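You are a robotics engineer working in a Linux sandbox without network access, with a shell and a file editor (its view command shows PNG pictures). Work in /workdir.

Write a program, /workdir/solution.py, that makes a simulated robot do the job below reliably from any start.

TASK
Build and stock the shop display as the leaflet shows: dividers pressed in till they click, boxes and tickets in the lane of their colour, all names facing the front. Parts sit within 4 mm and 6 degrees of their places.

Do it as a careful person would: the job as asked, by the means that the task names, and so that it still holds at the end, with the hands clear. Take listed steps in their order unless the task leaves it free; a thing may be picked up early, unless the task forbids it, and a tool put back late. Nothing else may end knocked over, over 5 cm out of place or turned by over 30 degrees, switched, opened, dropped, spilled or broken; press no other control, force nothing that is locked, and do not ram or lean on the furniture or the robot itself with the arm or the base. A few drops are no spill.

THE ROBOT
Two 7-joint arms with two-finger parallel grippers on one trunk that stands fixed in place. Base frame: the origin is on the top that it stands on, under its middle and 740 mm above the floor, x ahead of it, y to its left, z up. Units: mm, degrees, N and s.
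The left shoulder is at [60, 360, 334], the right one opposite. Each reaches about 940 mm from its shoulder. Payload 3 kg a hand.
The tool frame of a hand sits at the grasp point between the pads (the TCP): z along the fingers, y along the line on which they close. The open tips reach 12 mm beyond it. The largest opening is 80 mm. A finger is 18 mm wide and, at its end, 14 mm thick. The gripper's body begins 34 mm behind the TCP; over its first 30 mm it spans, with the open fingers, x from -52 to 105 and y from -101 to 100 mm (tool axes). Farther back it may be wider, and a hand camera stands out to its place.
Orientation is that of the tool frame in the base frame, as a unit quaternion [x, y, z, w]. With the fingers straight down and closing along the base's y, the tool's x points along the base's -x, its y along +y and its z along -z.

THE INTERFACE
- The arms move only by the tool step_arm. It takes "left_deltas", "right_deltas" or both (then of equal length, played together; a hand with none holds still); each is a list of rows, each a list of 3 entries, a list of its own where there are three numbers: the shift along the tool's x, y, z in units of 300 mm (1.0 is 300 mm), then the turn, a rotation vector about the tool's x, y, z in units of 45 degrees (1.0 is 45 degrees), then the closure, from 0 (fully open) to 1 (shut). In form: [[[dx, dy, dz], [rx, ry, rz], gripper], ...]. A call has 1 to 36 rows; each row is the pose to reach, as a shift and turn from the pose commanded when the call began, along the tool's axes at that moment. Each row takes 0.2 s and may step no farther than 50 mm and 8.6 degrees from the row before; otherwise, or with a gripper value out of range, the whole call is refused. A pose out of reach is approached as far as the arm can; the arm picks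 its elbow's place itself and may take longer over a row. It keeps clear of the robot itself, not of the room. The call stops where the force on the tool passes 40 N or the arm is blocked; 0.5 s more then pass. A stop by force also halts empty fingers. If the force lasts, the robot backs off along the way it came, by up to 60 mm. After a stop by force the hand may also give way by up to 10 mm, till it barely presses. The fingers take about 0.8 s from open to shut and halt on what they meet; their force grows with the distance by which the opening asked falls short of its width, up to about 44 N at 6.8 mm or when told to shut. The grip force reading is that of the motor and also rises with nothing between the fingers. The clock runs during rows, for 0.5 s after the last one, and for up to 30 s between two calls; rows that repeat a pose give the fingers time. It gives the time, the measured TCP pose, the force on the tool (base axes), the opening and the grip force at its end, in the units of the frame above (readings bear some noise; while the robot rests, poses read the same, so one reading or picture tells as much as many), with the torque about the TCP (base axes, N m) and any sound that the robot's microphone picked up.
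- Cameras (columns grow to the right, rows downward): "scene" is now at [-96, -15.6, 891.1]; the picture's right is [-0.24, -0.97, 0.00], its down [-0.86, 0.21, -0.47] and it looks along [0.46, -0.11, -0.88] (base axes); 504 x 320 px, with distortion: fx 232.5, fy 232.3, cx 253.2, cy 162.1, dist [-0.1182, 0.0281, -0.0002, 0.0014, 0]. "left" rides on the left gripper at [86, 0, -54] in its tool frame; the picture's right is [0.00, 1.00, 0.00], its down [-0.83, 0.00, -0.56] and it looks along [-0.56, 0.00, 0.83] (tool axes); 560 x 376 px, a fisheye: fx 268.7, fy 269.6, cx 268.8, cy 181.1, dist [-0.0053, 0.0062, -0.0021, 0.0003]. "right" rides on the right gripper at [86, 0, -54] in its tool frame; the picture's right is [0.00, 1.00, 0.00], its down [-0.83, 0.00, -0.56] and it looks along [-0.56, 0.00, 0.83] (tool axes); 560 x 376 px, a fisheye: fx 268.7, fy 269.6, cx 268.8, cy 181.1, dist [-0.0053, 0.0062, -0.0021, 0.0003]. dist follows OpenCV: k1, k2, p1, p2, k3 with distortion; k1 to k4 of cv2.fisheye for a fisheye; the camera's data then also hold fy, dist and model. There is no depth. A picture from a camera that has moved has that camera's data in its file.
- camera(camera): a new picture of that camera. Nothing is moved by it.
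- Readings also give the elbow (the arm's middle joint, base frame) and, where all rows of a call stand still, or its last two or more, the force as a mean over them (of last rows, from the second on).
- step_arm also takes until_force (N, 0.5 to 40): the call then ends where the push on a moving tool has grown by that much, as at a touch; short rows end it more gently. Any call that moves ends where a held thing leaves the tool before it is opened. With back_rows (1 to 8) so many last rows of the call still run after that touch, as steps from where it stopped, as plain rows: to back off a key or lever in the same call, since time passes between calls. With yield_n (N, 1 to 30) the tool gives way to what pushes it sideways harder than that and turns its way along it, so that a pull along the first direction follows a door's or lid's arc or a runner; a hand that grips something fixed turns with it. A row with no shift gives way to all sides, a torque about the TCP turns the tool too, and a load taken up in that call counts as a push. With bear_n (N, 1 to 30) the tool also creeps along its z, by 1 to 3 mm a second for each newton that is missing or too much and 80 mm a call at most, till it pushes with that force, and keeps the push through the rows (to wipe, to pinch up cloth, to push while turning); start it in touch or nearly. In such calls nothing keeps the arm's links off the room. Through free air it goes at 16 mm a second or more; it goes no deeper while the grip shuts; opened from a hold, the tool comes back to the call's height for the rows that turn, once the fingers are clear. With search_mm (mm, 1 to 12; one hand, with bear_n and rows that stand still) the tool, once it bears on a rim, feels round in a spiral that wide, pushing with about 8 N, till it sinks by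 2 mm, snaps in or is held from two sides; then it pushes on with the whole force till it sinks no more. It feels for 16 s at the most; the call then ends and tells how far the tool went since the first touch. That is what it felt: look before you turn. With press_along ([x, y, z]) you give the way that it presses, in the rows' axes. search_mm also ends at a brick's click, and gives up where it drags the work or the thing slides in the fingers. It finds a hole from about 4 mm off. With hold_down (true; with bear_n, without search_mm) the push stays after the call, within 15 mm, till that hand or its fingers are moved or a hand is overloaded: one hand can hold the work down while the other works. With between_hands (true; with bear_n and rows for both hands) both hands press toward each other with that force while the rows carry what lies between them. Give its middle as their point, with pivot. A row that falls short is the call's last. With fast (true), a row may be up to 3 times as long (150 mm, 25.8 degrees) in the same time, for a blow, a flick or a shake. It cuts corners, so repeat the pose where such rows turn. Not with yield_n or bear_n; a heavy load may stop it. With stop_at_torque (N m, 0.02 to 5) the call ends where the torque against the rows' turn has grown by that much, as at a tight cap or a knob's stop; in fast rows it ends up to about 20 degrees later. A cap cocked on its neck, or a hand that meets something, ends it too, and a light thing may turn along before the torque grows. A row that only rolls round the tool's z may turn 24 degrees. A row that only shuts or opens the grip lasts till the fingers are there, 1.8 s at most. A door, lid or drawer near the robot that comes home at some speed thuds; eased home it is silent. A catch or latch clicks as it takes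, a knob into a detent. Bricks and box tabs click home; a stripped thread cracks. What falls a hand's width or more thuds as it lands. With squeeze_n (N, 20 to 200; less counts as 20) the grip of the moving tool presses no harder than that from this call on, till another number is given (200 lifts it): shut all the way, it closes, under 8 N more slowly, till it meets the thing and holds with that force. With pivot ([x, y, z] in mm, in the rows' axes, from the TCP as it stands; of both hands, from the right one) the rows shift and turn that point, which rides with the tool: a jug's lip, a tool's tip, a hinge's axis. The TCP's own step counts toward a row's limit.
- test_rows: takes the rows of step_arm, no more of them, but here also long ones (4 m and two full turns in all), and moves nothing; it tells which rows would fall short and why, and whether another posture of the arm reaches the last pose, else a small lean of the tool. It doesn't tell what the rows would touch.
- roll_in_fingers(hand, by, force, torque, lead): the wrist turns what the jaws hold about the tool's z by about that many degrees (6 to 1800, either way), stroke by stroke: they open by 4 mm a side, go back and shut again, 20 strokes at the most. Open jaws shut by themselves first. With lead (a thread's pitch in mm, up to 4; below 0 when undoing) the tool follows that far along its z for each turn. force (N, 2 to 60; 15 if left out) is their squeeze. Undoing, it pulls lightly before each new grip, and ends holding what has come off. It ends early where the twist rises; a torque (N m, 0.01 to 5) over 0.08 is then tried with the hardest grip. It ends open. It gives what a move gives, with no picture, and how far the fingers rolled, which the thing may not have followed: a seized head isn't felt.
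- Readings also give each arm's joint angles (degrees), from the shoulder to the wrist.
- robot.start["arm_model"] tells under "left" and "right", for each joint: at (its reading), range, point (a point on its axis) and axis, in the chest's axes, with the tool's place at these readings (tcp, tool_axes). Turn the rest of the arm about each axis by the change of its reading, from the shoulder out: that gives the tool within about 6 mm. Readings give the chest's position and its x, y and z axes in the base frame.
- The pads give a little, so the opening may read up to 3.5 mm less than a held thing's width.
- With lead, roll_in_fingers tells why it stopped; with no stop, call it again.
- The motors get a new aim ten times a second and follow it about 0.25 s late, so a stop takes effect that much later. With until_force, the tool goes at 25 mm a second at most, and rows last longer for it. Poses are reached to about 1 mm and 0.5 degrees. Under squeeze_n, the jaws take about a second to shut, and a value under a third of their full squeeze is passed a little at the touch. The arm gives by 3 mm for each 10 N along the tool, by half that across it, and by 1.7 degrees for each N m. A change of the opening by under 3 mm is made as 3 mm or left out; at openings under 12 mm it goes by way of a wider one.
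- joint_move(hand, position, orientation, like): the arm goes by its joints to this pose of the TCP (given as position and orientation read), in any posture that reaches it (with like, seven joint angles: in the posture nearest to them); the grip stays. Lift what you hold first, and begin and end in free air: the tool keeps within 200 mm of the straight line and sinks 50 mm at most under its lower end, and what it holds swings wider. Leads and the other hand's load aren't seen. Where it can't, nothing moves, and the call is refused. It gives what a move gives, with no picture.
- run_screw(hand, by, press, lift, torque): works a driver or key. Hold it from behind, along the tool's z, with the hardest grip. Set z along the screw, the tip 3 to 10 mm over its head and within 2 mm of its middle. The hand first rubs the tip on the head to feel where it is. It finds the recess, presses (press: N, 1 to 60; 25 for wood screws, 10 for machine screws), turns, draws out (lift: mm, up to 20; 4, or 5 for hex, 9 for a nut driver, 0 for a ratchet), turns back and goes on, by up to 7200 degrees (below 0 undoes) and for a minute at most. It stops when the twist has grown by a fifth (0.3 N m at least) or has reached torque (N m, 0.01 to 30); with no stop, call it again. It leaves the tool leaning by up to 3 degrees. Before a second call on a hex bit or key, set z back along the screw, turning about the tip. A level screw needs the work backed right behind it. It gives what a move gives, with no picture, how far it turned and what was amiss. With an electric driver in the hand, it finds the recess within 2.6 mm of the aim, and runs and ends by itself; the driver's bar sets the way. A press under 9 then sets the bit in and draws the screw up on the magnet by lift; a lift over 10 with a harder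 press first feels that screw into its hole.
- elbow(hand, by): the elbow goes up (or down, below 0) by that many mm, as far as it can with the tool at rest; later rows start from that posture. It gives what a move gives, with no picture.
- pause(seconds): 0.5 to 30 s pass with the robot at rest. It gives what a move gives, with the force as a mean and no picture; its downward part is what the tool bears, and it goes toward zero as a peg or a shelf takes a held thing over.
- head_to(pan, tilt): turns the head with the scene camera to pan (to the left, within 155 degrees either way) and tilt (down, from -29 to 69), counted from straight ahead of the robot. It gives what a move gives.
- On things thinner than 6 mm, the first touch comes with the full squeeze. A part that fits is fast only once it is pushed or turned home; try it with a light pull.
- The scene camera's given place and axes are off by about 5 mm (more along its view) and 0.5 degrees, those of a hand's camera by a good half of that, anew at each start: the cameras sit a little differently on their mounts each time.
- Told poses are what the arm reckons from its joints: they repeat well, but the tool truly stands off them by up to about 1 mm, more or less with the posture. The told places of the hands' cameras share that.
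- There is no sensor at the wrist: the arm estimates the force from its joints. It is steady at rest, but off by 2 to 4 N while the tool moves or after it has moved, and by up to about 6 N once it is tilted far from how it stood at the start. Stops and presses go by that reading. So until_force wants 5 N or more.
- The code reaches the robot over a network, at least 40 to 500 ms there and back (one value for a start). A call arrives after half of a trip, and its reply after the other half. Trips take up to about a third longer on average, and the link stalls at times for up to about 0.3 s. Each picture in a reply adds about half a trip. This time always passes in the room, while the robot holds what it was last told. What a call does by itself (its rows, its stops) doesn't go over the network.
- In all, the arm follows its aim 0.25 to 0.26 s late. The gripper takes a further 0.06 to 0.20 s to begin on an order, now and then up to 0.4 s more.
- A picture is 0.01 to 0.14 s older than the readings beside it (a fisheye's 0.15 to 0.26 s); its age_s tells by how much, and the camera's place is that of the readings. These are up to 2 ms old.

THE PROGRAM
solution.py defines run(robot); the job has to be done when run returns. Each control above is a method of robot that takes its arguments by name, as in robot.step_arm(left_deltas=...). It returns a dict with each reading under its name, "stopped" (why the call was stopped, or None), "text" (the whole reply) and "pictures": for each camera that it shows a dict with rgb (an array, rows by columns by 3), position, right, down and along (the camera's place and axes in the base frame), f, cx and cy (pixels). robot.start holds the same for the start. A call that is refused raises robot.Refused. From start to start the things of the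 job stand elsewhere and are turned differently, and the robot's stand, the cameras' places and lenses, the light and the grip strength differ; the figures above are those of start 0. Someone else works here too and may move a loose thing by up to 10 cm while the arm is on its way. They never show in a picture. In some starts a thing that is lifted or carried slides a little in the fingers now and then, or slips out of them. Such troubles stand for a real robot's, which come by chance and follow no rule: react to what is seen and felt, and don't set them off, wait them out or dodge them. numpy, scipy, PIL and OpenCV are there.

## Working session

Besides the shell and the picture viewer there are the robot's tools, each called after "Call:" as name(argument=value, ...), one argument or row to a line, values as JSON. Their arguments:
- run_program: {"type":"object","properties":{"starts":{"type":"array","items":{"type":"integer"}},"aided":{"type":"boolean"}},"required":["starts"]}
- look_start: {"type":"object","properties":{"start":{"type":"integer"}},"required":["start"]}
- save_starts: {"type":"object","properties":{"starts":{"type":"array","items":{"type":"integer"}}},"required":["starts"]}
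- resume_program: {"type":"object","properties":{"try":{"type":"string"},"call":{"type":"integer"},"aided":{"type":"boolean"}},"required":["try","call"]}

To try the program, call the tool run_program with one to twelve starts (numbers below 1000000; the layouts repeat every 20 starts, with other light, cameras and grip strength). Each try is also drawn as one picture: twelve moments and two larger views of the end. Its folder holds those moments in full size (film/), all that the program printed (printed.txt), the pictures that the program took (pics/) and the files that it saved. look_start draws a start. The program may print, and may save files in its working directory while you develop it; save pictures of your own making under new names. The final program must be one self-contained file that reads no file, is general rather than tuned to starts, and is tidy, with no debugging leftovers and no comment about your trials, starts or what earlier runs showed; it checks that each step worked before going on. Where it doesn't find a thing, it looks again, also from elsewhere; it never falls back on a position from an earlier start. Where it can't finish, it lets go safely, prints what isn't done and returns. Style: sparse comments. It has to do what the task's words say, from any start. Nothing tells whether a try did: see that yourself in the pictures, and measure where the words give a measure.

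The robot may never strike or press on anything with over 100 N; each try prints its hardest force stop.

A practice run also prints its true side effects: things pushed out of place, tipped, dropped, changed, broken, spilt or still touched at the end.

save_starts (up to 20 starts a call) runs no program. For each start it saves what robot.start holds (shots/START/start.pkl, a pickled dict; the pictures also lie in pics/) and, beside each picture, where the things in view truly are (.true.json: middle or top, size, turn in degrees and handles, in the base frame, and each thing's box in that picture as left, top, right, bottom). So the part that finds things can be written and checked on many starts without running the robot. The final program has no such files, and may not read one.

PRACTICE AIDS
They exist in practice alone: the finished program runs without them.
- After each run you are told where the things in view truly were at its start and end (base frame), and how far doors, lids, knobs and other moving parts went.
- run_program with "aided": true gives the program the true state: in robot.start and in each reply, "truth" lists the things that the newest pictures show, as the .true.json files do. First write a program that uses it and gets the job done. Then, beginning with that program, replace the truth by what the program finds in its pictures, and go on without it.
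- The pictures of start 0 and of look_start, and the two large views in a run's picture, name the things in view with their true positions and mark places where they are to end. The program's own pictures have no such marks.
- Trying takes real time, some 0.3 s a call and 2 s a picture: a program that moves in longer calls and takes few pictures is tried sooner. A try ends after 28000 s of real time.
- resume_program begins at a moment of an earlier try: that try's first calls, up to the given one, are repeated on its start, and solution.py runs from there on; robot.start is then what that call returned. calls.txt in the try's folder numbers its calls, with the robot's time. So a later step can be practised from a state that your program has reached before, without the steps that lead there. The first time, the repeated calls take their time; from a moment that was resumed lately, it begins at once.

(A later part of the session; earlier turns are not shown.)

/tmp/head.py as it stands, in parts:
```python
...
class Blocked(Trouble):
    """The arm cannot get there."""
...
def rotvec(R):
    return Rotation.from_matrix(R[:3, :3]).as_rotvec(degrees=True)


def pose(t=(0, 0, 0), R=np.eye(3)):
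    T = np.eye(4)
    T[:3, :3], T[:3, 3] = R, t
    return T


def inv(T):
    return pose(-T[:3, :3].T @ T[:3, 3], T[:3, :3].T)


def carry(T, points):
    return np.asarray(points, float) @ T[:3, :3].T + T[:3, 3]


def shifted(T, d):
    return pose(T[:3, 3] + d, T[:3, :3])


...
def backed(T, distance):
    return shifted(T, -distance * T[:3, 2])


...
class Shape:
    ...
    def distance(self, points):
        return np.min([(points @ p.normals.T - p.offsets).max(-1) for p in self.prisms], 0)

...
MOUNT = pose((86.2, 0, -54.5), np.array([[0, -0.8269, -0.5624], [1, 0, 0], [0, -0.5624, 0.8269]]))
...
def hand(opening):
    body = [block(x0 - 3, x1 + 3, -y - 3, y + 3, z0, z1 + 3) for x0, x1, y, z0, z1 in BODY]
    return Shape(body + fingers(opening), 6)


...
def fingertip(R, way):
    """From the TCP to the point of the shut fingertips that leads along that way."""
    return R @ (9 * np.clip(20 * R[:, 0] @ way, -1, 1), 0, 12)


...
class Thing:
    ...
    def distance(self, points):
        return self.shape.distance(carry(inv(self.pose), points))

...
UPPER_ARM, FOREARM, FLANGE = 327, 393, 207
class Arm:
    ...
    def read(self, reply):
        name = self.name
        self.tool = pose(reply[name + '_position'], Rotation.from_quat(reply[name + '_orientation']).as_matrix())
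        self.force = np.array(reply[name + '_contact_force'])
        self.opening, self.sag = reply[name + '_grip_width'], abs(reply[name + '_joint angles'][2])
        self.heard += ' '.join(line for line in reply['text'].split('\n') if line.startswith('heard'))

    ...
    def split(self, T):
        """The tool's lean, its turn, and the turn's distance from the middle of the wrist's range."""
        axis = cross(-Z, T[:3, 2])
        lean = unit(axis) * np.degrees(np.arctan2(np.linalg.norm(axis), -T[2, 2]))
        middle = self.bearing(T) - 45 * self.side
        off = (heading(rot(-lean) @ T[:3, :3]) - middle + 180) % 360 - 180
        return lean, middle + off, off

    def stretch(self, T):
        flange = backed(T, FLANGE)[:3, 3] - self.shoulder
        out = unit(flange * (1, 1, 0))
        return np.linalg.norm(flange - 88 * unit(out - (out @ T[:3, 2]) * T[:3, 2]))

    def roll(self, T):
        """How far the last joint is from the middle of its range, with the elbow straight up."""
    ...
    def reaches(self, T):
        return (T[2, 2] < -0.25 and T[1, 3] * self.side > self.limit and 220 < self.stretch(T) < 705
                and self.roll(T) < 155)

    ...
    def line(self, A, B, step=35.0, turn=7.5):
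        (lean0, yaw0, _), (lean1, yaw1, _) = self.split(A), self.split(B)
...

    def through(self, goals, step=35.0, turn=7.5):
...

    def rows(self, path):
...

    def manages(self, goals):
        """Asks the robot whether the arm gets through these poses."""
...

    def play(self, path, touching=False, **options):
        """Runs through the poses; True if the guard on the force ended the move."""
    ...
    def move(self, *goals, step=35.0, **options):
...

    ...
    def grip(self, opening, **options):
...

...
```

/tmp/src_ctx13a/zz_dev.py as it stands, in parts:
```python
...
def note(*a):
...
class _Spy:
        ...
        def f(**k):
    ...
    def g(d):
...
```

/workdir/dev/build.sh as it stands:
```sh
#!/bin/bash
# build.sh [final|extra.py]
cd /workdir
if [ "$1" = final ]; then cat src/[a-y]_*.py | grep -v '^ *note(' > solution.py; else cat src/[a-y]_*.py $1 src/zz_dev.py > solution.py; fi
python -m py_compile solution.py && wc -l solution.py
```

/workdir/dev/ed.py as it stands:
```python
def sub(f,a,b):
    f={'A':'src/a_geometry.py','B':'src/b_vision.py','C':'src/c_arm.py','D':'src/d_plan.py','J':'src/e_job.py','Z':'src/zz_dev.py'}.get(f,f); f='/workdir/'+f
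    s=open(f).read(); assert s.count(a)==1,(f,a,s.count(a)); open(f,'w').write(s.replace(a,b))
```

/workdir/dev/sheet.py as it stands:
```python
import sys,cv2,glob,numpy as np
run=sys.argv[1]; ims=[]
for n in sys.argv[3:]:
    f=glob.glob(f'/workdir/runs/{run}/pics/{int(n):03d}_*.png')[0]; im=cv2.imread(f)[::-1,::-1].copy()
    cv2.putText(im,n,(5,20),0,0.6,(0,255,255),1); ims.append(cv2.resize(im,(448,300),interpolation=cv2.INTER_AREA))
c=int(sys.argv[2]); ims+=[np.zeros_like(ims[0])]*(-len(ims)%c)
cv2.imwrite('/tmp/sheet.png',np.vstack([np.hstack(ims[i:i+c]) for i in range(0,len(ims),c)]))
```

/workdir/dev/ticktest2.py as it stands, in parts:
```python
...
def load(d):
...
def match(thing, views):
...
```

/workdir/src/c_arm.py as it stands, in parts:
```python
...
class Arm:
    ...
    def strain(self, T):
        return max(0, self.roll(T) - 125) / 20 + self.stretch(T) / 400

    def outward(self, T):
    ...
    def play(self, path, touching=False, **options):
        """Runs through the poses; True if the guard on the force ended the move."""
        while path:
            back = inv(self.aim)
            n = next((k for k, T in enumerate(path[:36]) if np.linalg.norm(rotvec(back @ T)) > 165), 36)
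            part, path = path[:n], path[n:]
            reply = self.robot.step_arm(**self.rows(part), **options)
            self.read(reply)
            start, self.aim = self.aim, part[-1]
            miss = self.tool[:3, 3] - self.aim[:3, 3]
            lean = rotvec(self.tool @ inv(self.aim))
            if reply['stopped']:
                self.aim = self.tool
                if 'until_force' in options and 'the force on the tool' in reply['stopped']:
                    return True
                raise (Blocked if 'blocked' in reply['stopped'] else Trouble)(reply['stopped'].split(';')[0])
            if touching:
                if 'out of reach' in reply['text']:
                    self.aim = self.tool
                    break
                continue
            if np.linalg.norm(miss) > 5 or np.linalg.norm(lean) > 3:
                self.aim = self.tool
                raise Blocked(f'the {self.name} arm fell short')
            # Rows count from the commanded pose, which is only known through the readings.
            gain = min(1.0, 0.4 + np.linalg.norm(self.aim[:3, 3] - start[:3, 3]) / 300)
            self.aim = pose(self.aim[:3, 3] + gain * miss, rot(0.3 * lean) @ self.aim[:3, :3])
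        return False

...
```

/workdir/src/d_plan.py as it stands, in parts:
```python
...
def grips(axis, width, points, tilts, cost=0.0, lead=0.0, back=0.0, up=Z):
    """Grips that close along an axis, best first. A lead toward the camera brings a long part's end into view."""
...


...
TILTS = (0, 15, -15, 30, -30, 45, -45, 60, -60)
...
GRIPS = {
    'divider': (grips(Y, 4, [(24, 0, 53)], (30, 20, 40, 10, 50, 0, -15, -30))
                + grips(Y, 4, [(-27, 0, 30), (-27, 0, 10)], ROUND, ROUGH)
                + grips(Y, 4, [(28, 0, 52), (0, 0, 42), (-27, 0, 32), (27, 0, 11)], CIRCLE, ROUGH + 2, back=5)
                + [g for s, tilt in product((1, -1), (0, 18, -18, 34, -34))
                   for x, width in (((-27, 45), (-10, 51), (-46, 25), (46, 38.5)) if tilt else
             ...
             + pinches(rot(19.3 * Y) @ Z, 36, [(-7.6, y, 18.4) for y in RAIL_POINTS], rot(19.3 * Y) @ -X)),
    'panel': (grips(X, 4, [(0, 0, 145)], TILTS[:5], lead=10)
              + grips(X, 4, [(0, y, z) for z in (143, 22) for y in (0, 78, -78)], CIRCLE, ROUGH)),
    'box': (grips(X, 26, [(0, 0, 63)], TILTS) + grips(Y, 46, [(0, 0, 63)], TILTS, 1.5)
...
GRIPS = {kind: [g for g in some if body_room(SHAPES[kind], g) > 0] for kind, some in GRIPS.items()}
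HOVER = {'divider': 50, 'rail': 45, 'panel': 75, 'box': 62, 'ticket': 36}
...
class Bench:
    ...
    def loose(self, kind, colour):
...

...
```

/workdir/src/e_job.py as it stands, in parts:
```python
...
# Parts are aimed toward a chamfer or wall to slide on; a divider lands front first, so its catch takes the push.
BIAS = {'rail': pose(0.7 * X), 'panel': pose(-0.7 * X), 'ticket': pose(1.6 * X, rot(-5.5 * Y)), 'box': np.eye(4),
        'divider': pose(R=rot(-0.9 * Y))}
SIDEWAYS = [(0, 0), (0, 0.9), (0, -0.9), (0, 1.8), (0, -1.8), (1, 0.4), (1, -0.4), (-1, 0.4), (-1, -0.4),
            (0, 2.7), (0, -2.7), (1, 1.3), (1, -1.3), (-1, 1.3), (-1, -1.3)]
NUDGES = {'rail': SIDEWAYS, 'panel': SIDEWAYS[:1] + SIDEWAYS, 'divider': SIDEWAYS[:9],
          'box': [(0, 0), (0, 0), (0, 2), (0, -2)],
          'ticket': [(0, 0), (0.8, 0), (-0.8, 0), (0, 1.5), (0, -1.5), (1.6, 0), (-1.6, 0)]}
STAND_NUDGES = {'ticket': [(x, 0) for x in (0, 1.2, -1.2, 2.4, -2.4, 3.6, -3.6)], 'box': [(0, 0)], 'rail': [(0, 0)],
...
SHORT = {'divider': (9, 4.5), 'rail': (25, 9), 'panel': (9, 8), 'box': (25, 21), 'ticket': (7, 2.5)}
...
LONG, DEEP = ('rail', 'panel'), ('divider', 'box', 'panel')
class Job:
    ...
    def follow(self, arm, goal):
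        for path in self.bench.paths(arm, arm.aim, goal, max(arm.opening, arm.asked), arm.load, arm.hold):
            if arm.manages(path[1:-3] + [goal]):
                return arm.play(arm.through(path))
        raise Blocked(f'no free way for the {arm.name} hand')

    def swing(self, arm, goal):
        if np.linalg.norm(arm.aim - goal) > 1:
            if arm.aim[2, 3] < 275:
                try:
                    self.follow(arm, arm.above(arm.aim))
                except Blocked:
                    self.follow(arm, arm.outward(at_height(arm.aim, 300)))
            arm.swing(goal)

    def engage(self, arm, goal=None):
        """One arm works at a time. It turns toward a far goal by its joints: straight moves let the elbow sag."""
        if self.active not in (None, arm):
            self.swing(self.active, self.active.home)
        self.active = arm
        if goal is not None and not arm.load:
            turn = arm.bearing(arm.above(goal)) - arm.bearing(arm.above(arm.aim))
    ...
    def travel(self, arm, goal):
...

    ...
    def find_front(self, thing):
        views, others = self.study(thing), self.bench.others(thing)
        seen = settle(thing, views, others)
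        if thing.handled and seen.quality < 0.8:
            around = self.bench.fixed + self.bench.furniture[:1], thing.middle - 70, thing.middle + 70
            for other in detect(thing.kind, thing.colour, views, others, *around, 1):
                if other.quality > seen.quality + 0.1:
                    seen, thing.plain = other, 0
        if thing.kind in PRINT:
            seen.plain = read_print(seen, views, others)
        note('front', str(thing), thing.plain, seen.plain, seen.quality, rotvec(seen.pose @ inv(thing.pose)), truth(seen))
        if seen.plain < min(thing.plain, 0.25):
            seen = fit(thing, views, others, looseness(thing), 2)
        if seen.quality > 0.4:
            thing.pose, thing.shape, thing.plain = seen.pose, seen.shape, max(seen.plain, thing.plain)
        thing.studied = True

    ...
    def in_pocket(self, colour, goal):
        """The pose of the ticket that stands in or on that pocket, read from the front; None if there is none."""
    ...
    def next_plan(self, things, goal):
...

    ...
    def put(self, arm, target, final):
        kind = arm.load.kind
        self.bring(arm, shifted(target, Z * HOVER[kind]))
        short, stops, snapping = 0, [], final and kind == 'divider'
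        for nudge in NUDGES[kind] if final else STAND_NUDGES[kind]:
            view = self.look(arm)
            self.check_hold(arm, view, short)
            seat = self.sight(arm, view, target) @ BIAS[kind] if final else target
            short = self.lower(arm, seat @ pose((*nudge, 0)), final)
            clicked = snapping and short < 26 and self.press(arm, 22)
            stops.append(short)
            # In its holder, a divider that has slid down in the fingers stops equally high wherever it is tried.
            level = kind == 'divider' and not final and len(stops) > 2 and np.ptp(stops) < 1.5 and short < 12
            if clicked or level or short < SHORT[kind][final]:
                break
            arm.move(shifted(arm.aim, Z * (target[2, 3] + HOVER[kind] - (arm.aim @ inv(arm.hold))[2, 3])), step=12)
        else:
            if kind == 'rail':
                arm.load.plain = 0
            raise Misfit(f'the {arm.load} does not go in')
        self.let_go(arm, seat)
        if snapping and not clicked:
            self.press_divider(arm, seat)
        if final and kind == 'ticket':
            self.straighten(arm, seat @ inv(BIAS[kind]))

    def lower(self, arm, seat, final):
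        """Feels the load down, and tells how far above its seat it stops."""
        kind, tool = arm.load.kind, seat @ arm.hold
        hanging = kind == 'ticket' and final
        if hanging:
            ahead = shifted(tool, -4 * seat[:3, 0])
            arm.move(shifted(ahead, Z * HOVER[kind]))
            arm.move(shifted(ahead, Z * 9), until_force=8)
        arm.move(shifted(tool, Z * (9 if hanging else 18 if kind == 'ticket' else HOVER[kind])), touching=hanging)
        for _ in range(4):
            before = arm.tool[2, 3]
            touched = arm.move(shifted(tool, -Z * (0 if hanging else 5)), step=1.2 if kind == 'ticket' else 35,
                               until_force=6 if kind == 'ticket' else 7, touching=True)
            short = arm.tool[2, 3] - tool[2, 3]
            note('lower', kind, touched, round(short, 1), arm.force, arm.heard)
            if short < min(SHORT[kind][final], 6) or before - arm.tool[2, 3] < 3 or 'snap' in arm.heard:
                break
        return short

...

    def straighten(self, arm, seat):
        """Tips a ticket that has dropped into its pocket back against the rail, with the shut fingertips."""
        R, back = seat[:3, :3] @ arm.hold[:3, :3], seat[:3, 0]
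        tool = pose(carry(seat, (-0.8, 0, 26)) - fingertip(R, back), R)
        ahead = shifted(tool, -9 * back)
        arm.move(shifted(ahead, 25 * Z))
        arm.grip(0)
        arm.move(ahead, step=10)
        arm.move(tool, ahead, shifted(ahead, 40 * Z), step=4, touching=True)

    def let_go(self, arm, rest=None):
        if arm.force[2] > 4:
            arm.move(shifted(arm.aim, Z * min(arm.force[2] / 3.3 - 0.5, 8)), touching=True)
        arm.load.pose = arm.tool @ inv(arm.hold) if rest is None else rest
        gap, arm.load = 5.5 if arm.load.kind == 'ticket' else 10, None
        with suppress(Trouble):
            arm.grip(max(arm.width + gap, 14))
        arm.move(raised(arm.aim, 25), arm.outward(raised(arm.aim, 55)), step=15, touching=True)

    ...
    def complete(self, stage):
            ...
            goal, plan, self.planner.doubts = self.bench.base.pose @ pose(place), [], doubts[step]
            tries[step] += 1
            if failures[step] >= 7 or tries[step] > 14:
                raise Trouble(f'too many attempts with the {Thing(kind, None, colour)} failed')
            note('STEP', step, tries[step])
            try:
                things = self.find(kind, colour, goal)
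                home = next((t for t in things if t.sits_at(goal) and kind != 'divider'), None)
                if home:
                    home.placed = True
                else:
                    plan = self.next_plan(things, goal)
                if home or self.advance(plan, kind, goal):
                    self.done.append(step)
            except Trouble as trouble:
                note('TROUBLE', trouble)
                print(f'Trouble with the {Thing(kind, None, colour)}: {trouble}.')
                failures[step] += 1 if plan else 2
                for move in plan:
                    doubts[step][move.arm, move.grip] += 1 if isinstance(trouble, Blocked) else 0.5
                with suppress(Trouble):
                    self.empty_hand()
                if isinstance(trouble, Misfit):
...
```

```bash
cd /workdir && python - <<'EOF'
import json,numpy as np,sys
sys.path.insert(0,'dev')
from lib import *
for n in (524,529,534,539,544,549,555,560,565,570,575,580,586,591,597,602,611,617,622,627,641):
    j=json.load(open(f'runs/046_start243/pics/{n}_right.json'))
    T=pose(j['position'],np.array([j['right'],j['down'],j['along']]).T)@inv(MOUNT)
    if n==524: hold=inv(pose((346,-91,93)))@T
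    P=T@inv(hold); print(n,T[:3,3],'panel foot',P[:3,3],rotvec(P))
EOF
python dev/sheet.py 046_start243 3 524 549 575 597 602 611 617 627 641
```

```text
524 [ 345.57 -101.16  238.08] panel foot [346.   -91.    92.97] [-0.  0. -0.]
529 [346.31 -98.8  236.43] panel foot [345.99 -88.26  91.36] [0.15 0.27 0.36]
534 [347.05 -98.9  237.23] panel foot [346.73 -88.36  92.16] [0.15 0.27 0.34]
539 [344.66 -97.99 236.52] panel foot [344.28 -86.41  91.53] [0.55 0.29 0.45]
544 [345.75 -99.55 236.38] panel foot [345.46 -86.71  91.5 ] [1.06 0.25 0.47]
549 [346.9  -96.64 236.03] panel foot [346.99 -82.7   91.25] [1.49 0.1  0.43]
555 [345.76 -98.57 235.19] panel foot [344.48 -80.89  90.82] [2.98 0.62 0.54]
560 [347.21 -96.56 236.11] panel foot [346.08 -77.08  91.97] [3.69 0.57 0.46]
565 [347.37 -96.42 235.79] panel foot [346.47 -74.81  91.96] [4.54 0.48 0.45]
570 [344.79 -96.24 235.97] panel foot [342.15 -74.01  92.25] [4.8  1.12 0.91]
575 [345.52 -95.62 236.2 ] panel foot [344.09 -71.98  92.69] [5.34 0.7  0.37]
580 [346.58 -93.27 235.85] panel foot [345.32 -68.55  92.53] [5.78 0.6  0.54]
586 [348.16 -98.94 236.15] panel foot [346.01 -73.96  92.88] [5.89 0.96 0.52]
591 [349.47 -94.37 235.49] panel foot [347.4  -68.19  92.43] [6.36 0.93 0.53]
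597 [347.81 -96.95 235.13] panel foot [345.6  -72.84  91.7 ] [5.53 0.99 0.48]
602 [347.14 -95.38 234.99] panel foot [345.61 -70.76  91.63] [5.74 0.71 0.59]
611 [ 404.38 -365.43  225.9 ] panel foot [ 417.24 -339.     83.46] [ 6.46 -4.99  0.35]
617 [ 405.09 -366.17  225.76] panel foot [ 417.74 -339.98   83.25] [ 6.34 -4.95  0.75]
622 [ 404.97 -365.16  225.31] panel foot [ 417.6  -338.92   82.81] [ 6.36 -4.95  0.76]
627 [ 406.16 -365.89  225.65] panel foot [ 418.95 -339.82   83.13] [ 6.31 -4.95  0.25]
641 [284.37 -89.66 147.1 ] panel foot [245.97 -88.79   6.81] [-14.74  15.57 -88.94]
```

View /tmp/sheet.png

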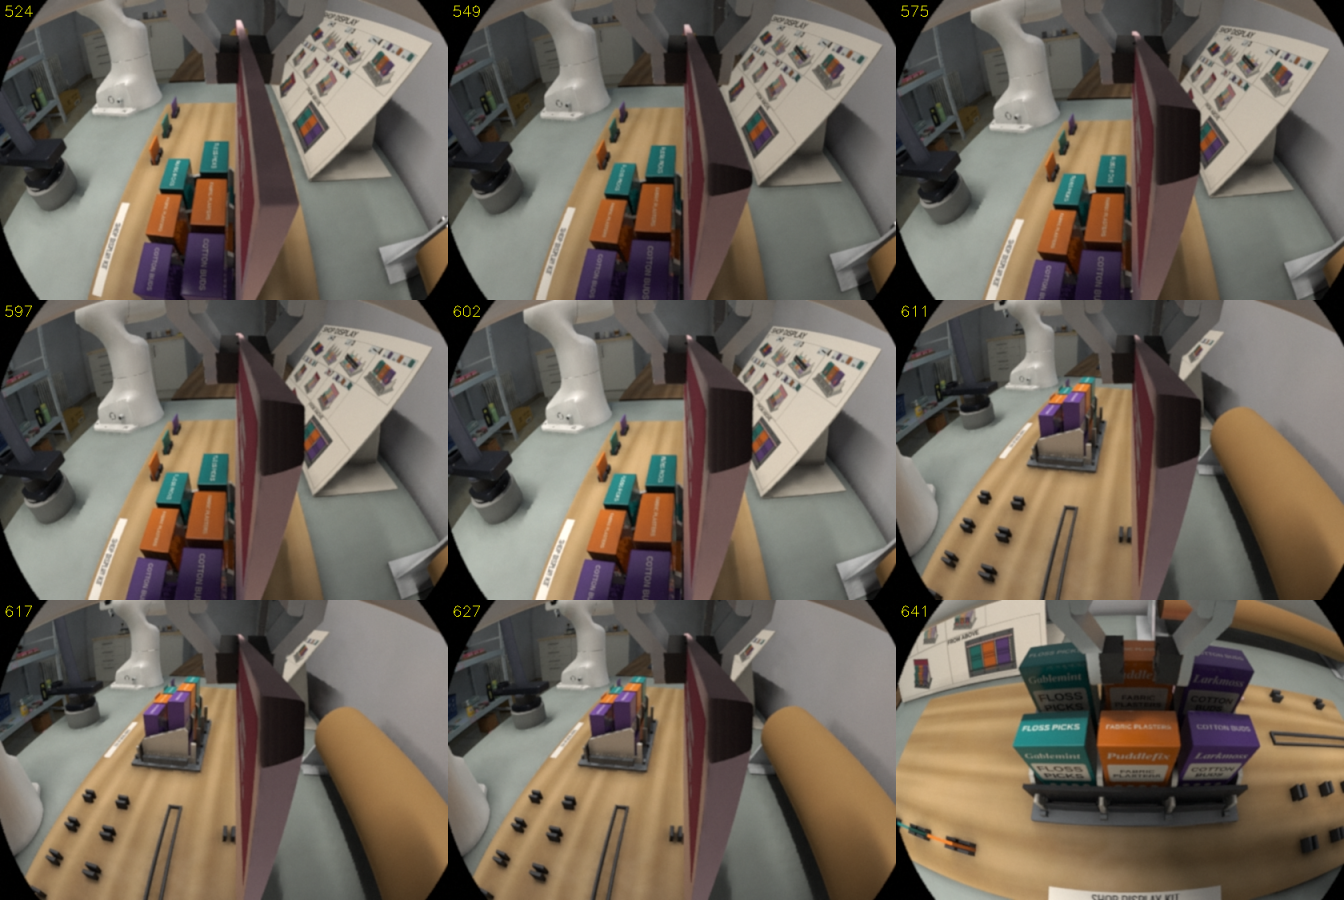

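```bash
cd /workdir && cat > dev/longstats.py <<'EOF'
import re,glob,sys
for kind in ('panel','rail'):
    print(kind)
    for d in sorted(sum([glob.glob(f'/workdir/runs/{p}*/notes.txt') for p in sys.argv[1:]],[])):
        out=[]; cur=None; final=False
        for l in open(d):
            if m:=re.match(r'\[\d+\] held '+kind+r' <err \[(.*)\] yaw (\S+) tilt (\d+)',l): e=[float(x) for x in m[1].split()]; cur=[e,None,None,None]
            elif cur and (m:=re.match(r'\[\d+\] hold '+kind+r' \(\[(.*?)\], \[(.*?)\], (\S+),',l)): cur[1]=[float(x) for x in m[1].split(',')]
            elif cur and (m:=re.match(r'\[\d+\] base \[(.*?)\]',l)): cur[2]=[float(x) for x in m[1].split()]; out.append(cur)
            elif cur and (m:=re.match(r'\[\d+\] lower '+kind+r' \S+ (\S+)',l)): cur[3]=float(m[1])
            elif 'STEP' in l: cur=None
        if 1<len(out)<12: print(' ',d.split('/')[-2],' | '.join(f'e({c[0][0]:.1f},{c[0][1]:.1f}) f({c[1][0]:.1f},{c[1][1]:.1f}) b({c[2][0]:.1f},{c[2][1]:.1f}) {c[3]}' for c in out[:5]),len(out))
EOF
python dev/longstats.py 034 036 04
```

```text
panel
  034_start102 e(0.9,0.6) f(-0.4,-1.6) b(-1.0,0.9) 15.3 | e(-0.1,-0.8) f(-0.0,0.5) b(-0.7,-0.5) 2.4 2
  036_start141 e(-0.5,-1.3) f(0.7,-1.9) b(0.2,-0.5) 14.4 | e(0.5,-2.4) f(0.1,-0.7) b(0.5,-0.2) 14.0 | e(0.5,-2.8) f(-0.2,-1.0) b(0.0,-0.4) 13.7 | e(0.6,-2.7) f(0.2,-1.0) b(0.1,-0.2) 13.9 | e(0.9,-1.9) f(0.0,-1.1) b(0.2,-0.3) 13.4 6
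  036_start153 e(-0.4,-1.2) f(0.1,-0.1) b(-0.1,1.1) 16.0 | e(-0.5,-1.0) f(0.3,-0.1) b(-0.1,1.0) 15.9 | e(-0.4,-1.2) f(0.0,-0.1) b(0.1,0.9) 16.1 | e(0.5,-1.1) f(0.0,0.1) b(-0.0,1.0) 2.3 4
  040_start184 e(0.2,0.5) f(0.5,-0.2) b(0.0,0.8) 15.2 | e(0.4,0.1) f(-0.2,0.5) b(-0.4,-0.2) 1.4 2
  040_start194 e(-0.3,-1.9) f(-0.4,0.3) b(0.2,0.5) 14.3 | e(-0.4,-0.4) f(-0.4,-0.6) b(-0.2,0.4) 15.0 | e(-0.8,-0.9) f(0.1,0.1) b(-0.1,0.3) 15.0 | e(-0.8,-1.4) f(0.1,0.1) b(0.0,0.6) 0.9 4
  041_start182 e(0.3,-0.9) f(0.4,0.2) b(0.2,1.1) 14.5 | e(0.2,-0.6) f(-0.2,-0.4) b(-0.1,0.8) 2.1 2
  043_start223 e(0.4,-1.3) f(-0.0,-0.2) b(-0.1,0.5) 17.1 | e(-0.1,-1.9) f(0.1,0.1) b(0.3,-0.6) 3.7 2
  043_start227 e(0.4,-0.7) f(-0.3,0.3) b(-0.3,0.5) 14.9 | e(0.2,0.2) f(0.3,0.0) b(-0.3,-1.0) 1.1 2
  045_start238 e(0.1,-0.1) f(-1.7,-0.8) b(0.3,-0.0) 26.5 | e(-1.4,0.3) f(0.2,-0.6) b(-0.5,-0.3) 26.7 | e(-1.5,-0.0) f(-0.1,-0.9) b(-0.5,0.1) 26.6 | e(-1.9,-0.2) f(-0.0,-1.1) b(-0.7,0.4) 1.3 4
  045_start239 e(0.1,-0.7) f(-0.0,-0.2) b(-0.7,-0.3) 15.6 | e(-0.6,-1.6) f(0.0,0.0) b(-0.8,-0.5) 1.3 2
  049_start243 e(0.3,-0.2) f(-0.6,-1.4) b(-1.2,0.7) 15.7 | e(-0.1,-1.3) f(-0.4,-0.9) b(-1.2,0.3) 15.7 | e(-1.4,-2.1) f(0.1,0.3) b(-1.2,0.4) 16.1 | e(-0.7,-0.9) f(0.0,-0.3) b(-1.1,0.4) 15.8 | e(-0.7,-2.3) f(-0.1,-0.0) b(-1.2,0.3) 16.1 6
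rail
  034_start107 e(-0.1,1.5) f(-0.5,-0.3) b(-0.9,0.1) 21.2 | e(-0.3,1.2) f(0.0,0.0) b(-0.8,0.1) 31.0 | e(0.1,0.9) f(0.4,0.2) b(-0.7,0.1) 21.3 | e(0.2,1.3) f(0.2,0.0) b(-0.8,-0.2) 8.2 4
  034_start116 e(0.2,1.0) f(-0.3,0.3) b(-0.3,-0.5) 32.2 | e(-0.1,1.0) f(-0.3,-0.1) b(-0.4,-0.5) -2.7 2
  036_start146 e(-0.4,-0.4) f(-0.4,0.5) b(-0.1,-0.8) 11.6 | e(-0.4,-0.0) f(0.0,1.7) b(0.2,-0.8) 11.2 | e(-1.0,1.4) f(0.2,0.9) b(0.3,-0.7) 23.6 | e(0.1,2.5) f(-0.0,0.1) b(0.5,0.3) 3.3 4
  036_start152 e(-0.3,-0.8) f(-0.5,1.4) b(-0.0,-1.1) 32.4 | e(0.1,0.9) f(-0.2,0.2) b(0.0,-0.9) -2.1 2
  036_start153 e(-0.5,0.3) f(0.2,2.4) b(0.2,-0.4) 19.1 | e(0.2,1.1) f(-0.1,1.1) b(0.1,-0.7) 17.5 | e(-0.2,1.8) f(-0.0,0.8) b(0.0,-0.8) 29.8 | e(0.0,2.0) f(0.1,-1.4) b(0.0,-1.0) 11.2 | e(-0.2,0.9) f(0.0,-0.3) b(0.2,-0.8) 16.7 9
  040_start185 e(-0.9,0.0) f(-0.1,-0.2) b(0.4,0.4) 12.5 | e(-1.1,-0.4) f(-0.2,0.8) b(0.3,0.3) -1.4 2
  041_start181 e(-0.4,0.5) f(0.0,-1.1) b(0.2,0.5) 13.0 | e(-0.6,-0.9) f(-0.1,0.5) b(0.0,0.5) 12.5 | e(-0.3,-0.3) f(0.2,-0.4) b(0.2,0.5) 1.7 3
  041_start210 e(-0.4,-0.8) f(-0.6,-1.0) b(-0.3,-0.7) 12.2 | e(-1.0,-1.6) f(-0.6,-0.1) b(-0.5,-0.6) 24.2 | e(-1.6,-2.5) f(-0.1,-0.1) b(-0.4,-0.6) 1.6 3
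  043_start226 e(-0.3,2.4) f(-0.6,-1.8) b(-0.7,-0.6) 31.9 | e(-0.9,0.9) f(-0.1,-0.7) b(-0.9,-0.8) -1.4 2
  043_start228 e(0.4,0.2) f(-0.5,-1.3) b(-0.2,-0.8) 12.1 | e(-0.5,-1.6) f(0.0,0.1) b(-0.1,-0.7) 12.9 | e(-0.8,-1.6) f(-0.1,0.0) b(-0.2,-0.8) -1.5 3
  044_start233 e(-0.1,-1.1) f(-0.4,-0.3) b(-0.3,-0.3) 12.4 | e(0.3,-1.0) f(-0.2,-0.5) b(-0.2,-0.6) 13.5 | e(-0.3,-1.1) f(-0.4,-0.0) b(-0.2,-0.4) 19.5 | e(-0.4,-1.3) f(-0.2,-2.8) b(-0.2,-0.4) 23.3 | e(0.1,-3.7) f(-0.2,1.6) b(-0.4,-0.0) 31.0 8
  045_start235 e(-0.2,-1.2) f(0.7,1.6) b(-0.2,-0.5) 12.2 | e(1.1,0.3) f(0.1,0.2) b(-0.1,-0.7) -0.6 2
  045_start240 e(-0.1,0.2) f(-0.5,1.8) b(0.1,-0.7) 14.2 | e(0.3,1.5) f(-0.1,1.1) b(0.2,-0.6) 32.4 | e(0.3,2.2) f(0.1,0.1) b(0.4,-0.6) 12.7 | e(-0.3,1.7) f(-0.1,1.7) b(0.2,-0.6) 11.6 | e(0.5,4.0) f(-0.4,0.6) b(0.1,-0.5) 23.3 8
```

```bash
cd /workdir && cat > /tmp/e5.py <<'EOF'
import sys,re; sys.path.insert(0,'dev')
from ed import sub
sub('J', '''                return arm.play(arm.through(path))
        raise Blocked(f'no free way for the {arm.name} hand')
''', '''                return arm.play(arm.through(path))
        if self.step_aside(arm):
            return self.follow(arm, goal)
        raise Blocked(f'no free way for the {arm.name} hand')

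    def step_aside(self, arm):
        """Frees a hand that cannot rise from where it is; False if there is no need or no way."""
        if arm.manages([shifted(arm.aim, 50 * Z)]):
            return False
        for x, y, z in ((0, 40, 20), (20, 20, 20), (15, 0, 30), (0, 80, 20), (40, 40, 40)):
            aside = shifted(arm.aim, (x, y * arm.side, z))
            room = min(self.bench.room(hand(round(arm.opening)), T, [arm.load]) for T in arm.line(arm.aim, aside, 8))
            if room > 1 and arm.manages([aside, shifted(aside, 80 * Z)]):
                note('aside', x, y, z)
                arm.move(aside)
                return True
        return False
''')
sub('J', "        if thing.handled and seen.quality < 0.8:\n", "        if views and thing.handled and seen.quality < 0.8:\n")
sub('C', '''        return max(0, self.roll(T) - 125) / 20 + self.stretch(T) / 400
''', '''        """Grows toward the end of the wrist's range, with the reach, and near the other arm's column."""
        apart = np.linalg.norm((backed(T, FLANGE)[:3, 3] - self.shoulder * (1, -1, 1))[:2])
        return max(0, self.roll(T) - 125) / 20 + self.stretch(T) / 400 + max(0, 215 - apart) / 10
''')
sub('C', '''            reply = self.robot.step_arm(**self.rows(part), **options)
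''', '''            try:
                reply = self.robot.step_arm(**self.rows(part), **options)
            except self.robot.Refused as refusal:
                raise Blocked(str(refusal)) from None
''')
sub('D', "    'panel': (grips(X, 4, [(0, 0, 145)], TILTS[:5], lead=10)\n", "    'panel': ([g for g in grips(X, 4, [(0, 0, 145)], TILTS[:5], lead=10) if g.pose[2, 0] > -0.1]\n")
sub('J', '''SIDEWAYS = [(0, 0), (0, 0.9), (0, -0.9), (0, 1.8), (0, -1.8), (1, 0.4), (1, -0.4), (-1, 0.4), (-1, -0.4),
            (0, 2.7), (0, -2.7), (1, 1.3), (1, -1.3), (-1, 1.3), (-1, -1.3)]
NUDGES = {'rail': SIDEWAYS, 'panel': SIDEWAYS[:1] + SIDEWAYS, 'divider': SIDEWAYS[:9],
          'box': [(0, 0), (0, 0), (0, 2), (0, -2)],
''', '''# Where a part is tried, one place after another, till it goes in.
ACROSS = [(0, 0), (0, 0), (-0.8, 0), (0.8, 0), (-1.6, 0), (1.6, 0), (0, 1.5), (0, -1.5)]
HOPS = [sign * 0.7 * k for k in range(1, 6) for sign in (1, -1)]
NUDGES = {'rail': ACROSS, 'panel': ACROSS, 'box': [(0, 0), (0, 0), (0, 2), (0, -2)],
          'divider': [(0, 0), (0, 0.9), (0, -0.9), (0, 1.8), (0, -1.8), (1, 0.4), (1, -0.4), (-1, 0.4), (-1, -0.4)],
''')
sub('J', "'panel': pose(-0.7 * X)", "'panel': pose(-1.3 * X)")
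sub('J', '''            short = self.lower(arm, seat @ pose((*nudge, 0)), final)
''', '''            short = self.lower(arm, seat @ pose((*nudge, 0)), final, HOVER[kind])
            if final and kind in LONG:
                short = self.find_notches(arm, seat @ pose((*nudge, 0)), short)
''')
sub('J', '''    def lower(self, arm, seat, final):
        """Feels the load down, and tells how far above its seat it stops."""
''', '''    def find_notches(self, arm, seat, short):
        """Hops a rail or panel that stands in the dividers' slots sideways, till its notches drop over them."""
        for side in HOPS:
            if not SHORT[arm.load.kind][1] <= short < 18:
                break
            note('hop', side)
            arm.move(shifted(arm.aim, 4 * Z), touching=True)
            short = self.lower(arm, seat @ pose(side * Y), True, short + 4)
        return short

    def lower(self, arm, seat, final, height):
        """Feels the load down from that height, and tells how far above its seat it stops."""
''')
sub('J', '''            arm.move(shifted(ahead, Z * HOVER[kind]))
''', '''            arm.move(shifted(ahead, Z * height))
''')
sub('J', "18 if kind == 'ticket' else HOVER[kind])), touching=hanging)", "18 if kind == 'ticket' else height)), touching=hanging)")
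s=open('src/e_job.py').read()
a=s.index('    def straighten('); b=s.index('    def let_go(')
s=s[:a]+'''    def straighten(self, seat):
        """Tips a ticket that has dropped into its pocket back against the rail, with the shut fingertips."""
        back = seat[:3, 0]
        ways = [(arm, seat[:3, :3] @ grip.pose[:3, :3]) for arm in self.arms for grip in GRIPS['ticket'] if grip.drop]
        ways.sort(key=lambda way: np.linalg.norm(way[1] - way[0].aim[:3, :3]) + 3 * (way[0] is not self.active))
        for arm, R in ways:
            tool = pose(carry(seat, (-0.8, 0, 26)) - fingertip(R, back), R)
            ahead = shifted(tool, -9 * back)
            if arm.reaches(ahead) and self.bench.room(hand(0), ahead) > 1:
                with suppress(Blocked):
                    self.travel(arm, shifted(ahead, 25 * Z))
                    arm.grip(0)
                    arm.move(ahead, step=10)
                    arm.move(tool, ahead, shifted(ahead, 40 * Z), step=4, touching=True)
                    return
        note('NOT STRAIGHTENED')

'''+s[b:]
s=s.replace("self.straighten(arm, seat @ inv(BIAS[kind]))","self.straighten(seat @ inv(BIAS[kind]))")
s=s.replace('''                if home:
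                    home.placed = True
                else:
                    plan = self.next_plan(things, goal)
''','''                if home:
                    home.pose, home.placed = goal, True
                    if kind == 'ticket':
                        self.straighten(goal)
                else:
                    plan = self.next_plan(things, goal)
''')
open('src/e_job.py','w').write(s)
EOF
python /tmp/e5.py; dev/build.sh; grep -n "straighten\|SIDEWAYS" src/*.py; cat dev/resume.sh
```

```text
2153 solution.py
src/e_job.py:471:            self.straighten(seat @ inv(BIAS[kind]))
src/e_job.py:526:    def straighten(self, seat):
src/e_job.py:626:                        self.straighten(goal)
#!/bin/bash
# resume.sh RUN LOGCALL [LASTSTAGE] : resumes at the last snapshot at or before that log index
cd /workdir; dev/build.sh $EXTRA >/dev/null
python - "$@" <<'P'
import sys,pickle,zlib,base64
run,k=sys.argv[1],int(sys.argv[2]); last=int(sys.argv[3]) if len(sys.argv)>3 else 99
tag,call,s=[x for x in pickle.load(open(f'runs/{run}/snaps.pkl','rb')) if (x[0] if isinstance(x[0],int) else x[0][1])<=k][-1]
pt=None if isinstance(tag,int) else [float(v) for v in tag[2]]
open('solution.py','a').write(f'_RESUME = ({k}, {base64.b64encode(zlib.compress(s))!r}, {last}, {call}, {pt})\n'); print('tag',tag,'call',call)
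P
```

```bash
cd /workdir && cat > /tmp/e6.py <<'EOF'
import sys,re; sys.path.insert(0,'dev')
from ed import sub
sub('J', '''                    home.pose, home.placed = goal, True
                    if kind == 'ticket':
                        self.straighten(goal)
''', '''                    home.pose = goal
                    if kind == 'ticket':
                        self.straighten(goal)
                    home.placed = True
''')
sub('J', '''        if kind == 'ticket' and (kind, colour) in self.bench.touched and not self.bench.loose(kind, colour):
            if (T := self.in_pocket(colour, goal)) is not None:
                ticket = Thing(kind, T, colour)
                ticket.plain, ticket.handled, ticket.studied = 1, True, True
                self.bench.things.append(ticket)
''', '''        if kind == 'ticket' and (kind, colour) in self.bench.touched:
            ticket, *_ = self.bench.loose(kind, colour) + [Thing(kind, goal, colour)]
            unsure = ticket.distance(goal[:3, 3]) < 25 and not ticket.studied
            if unsure and (T := self.in_pocket(colour, goal)) is not None:
                ticket.pose, ticket.plain, ticket.handled, ticket.studied = T, 1, True, True
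                if ticket not in self.bench.things:
                    self.bench.things.append(ticket)
''')
EOF
python /tmp/e6.py; dev/build.sh
```

```text
2156 solution.py
```

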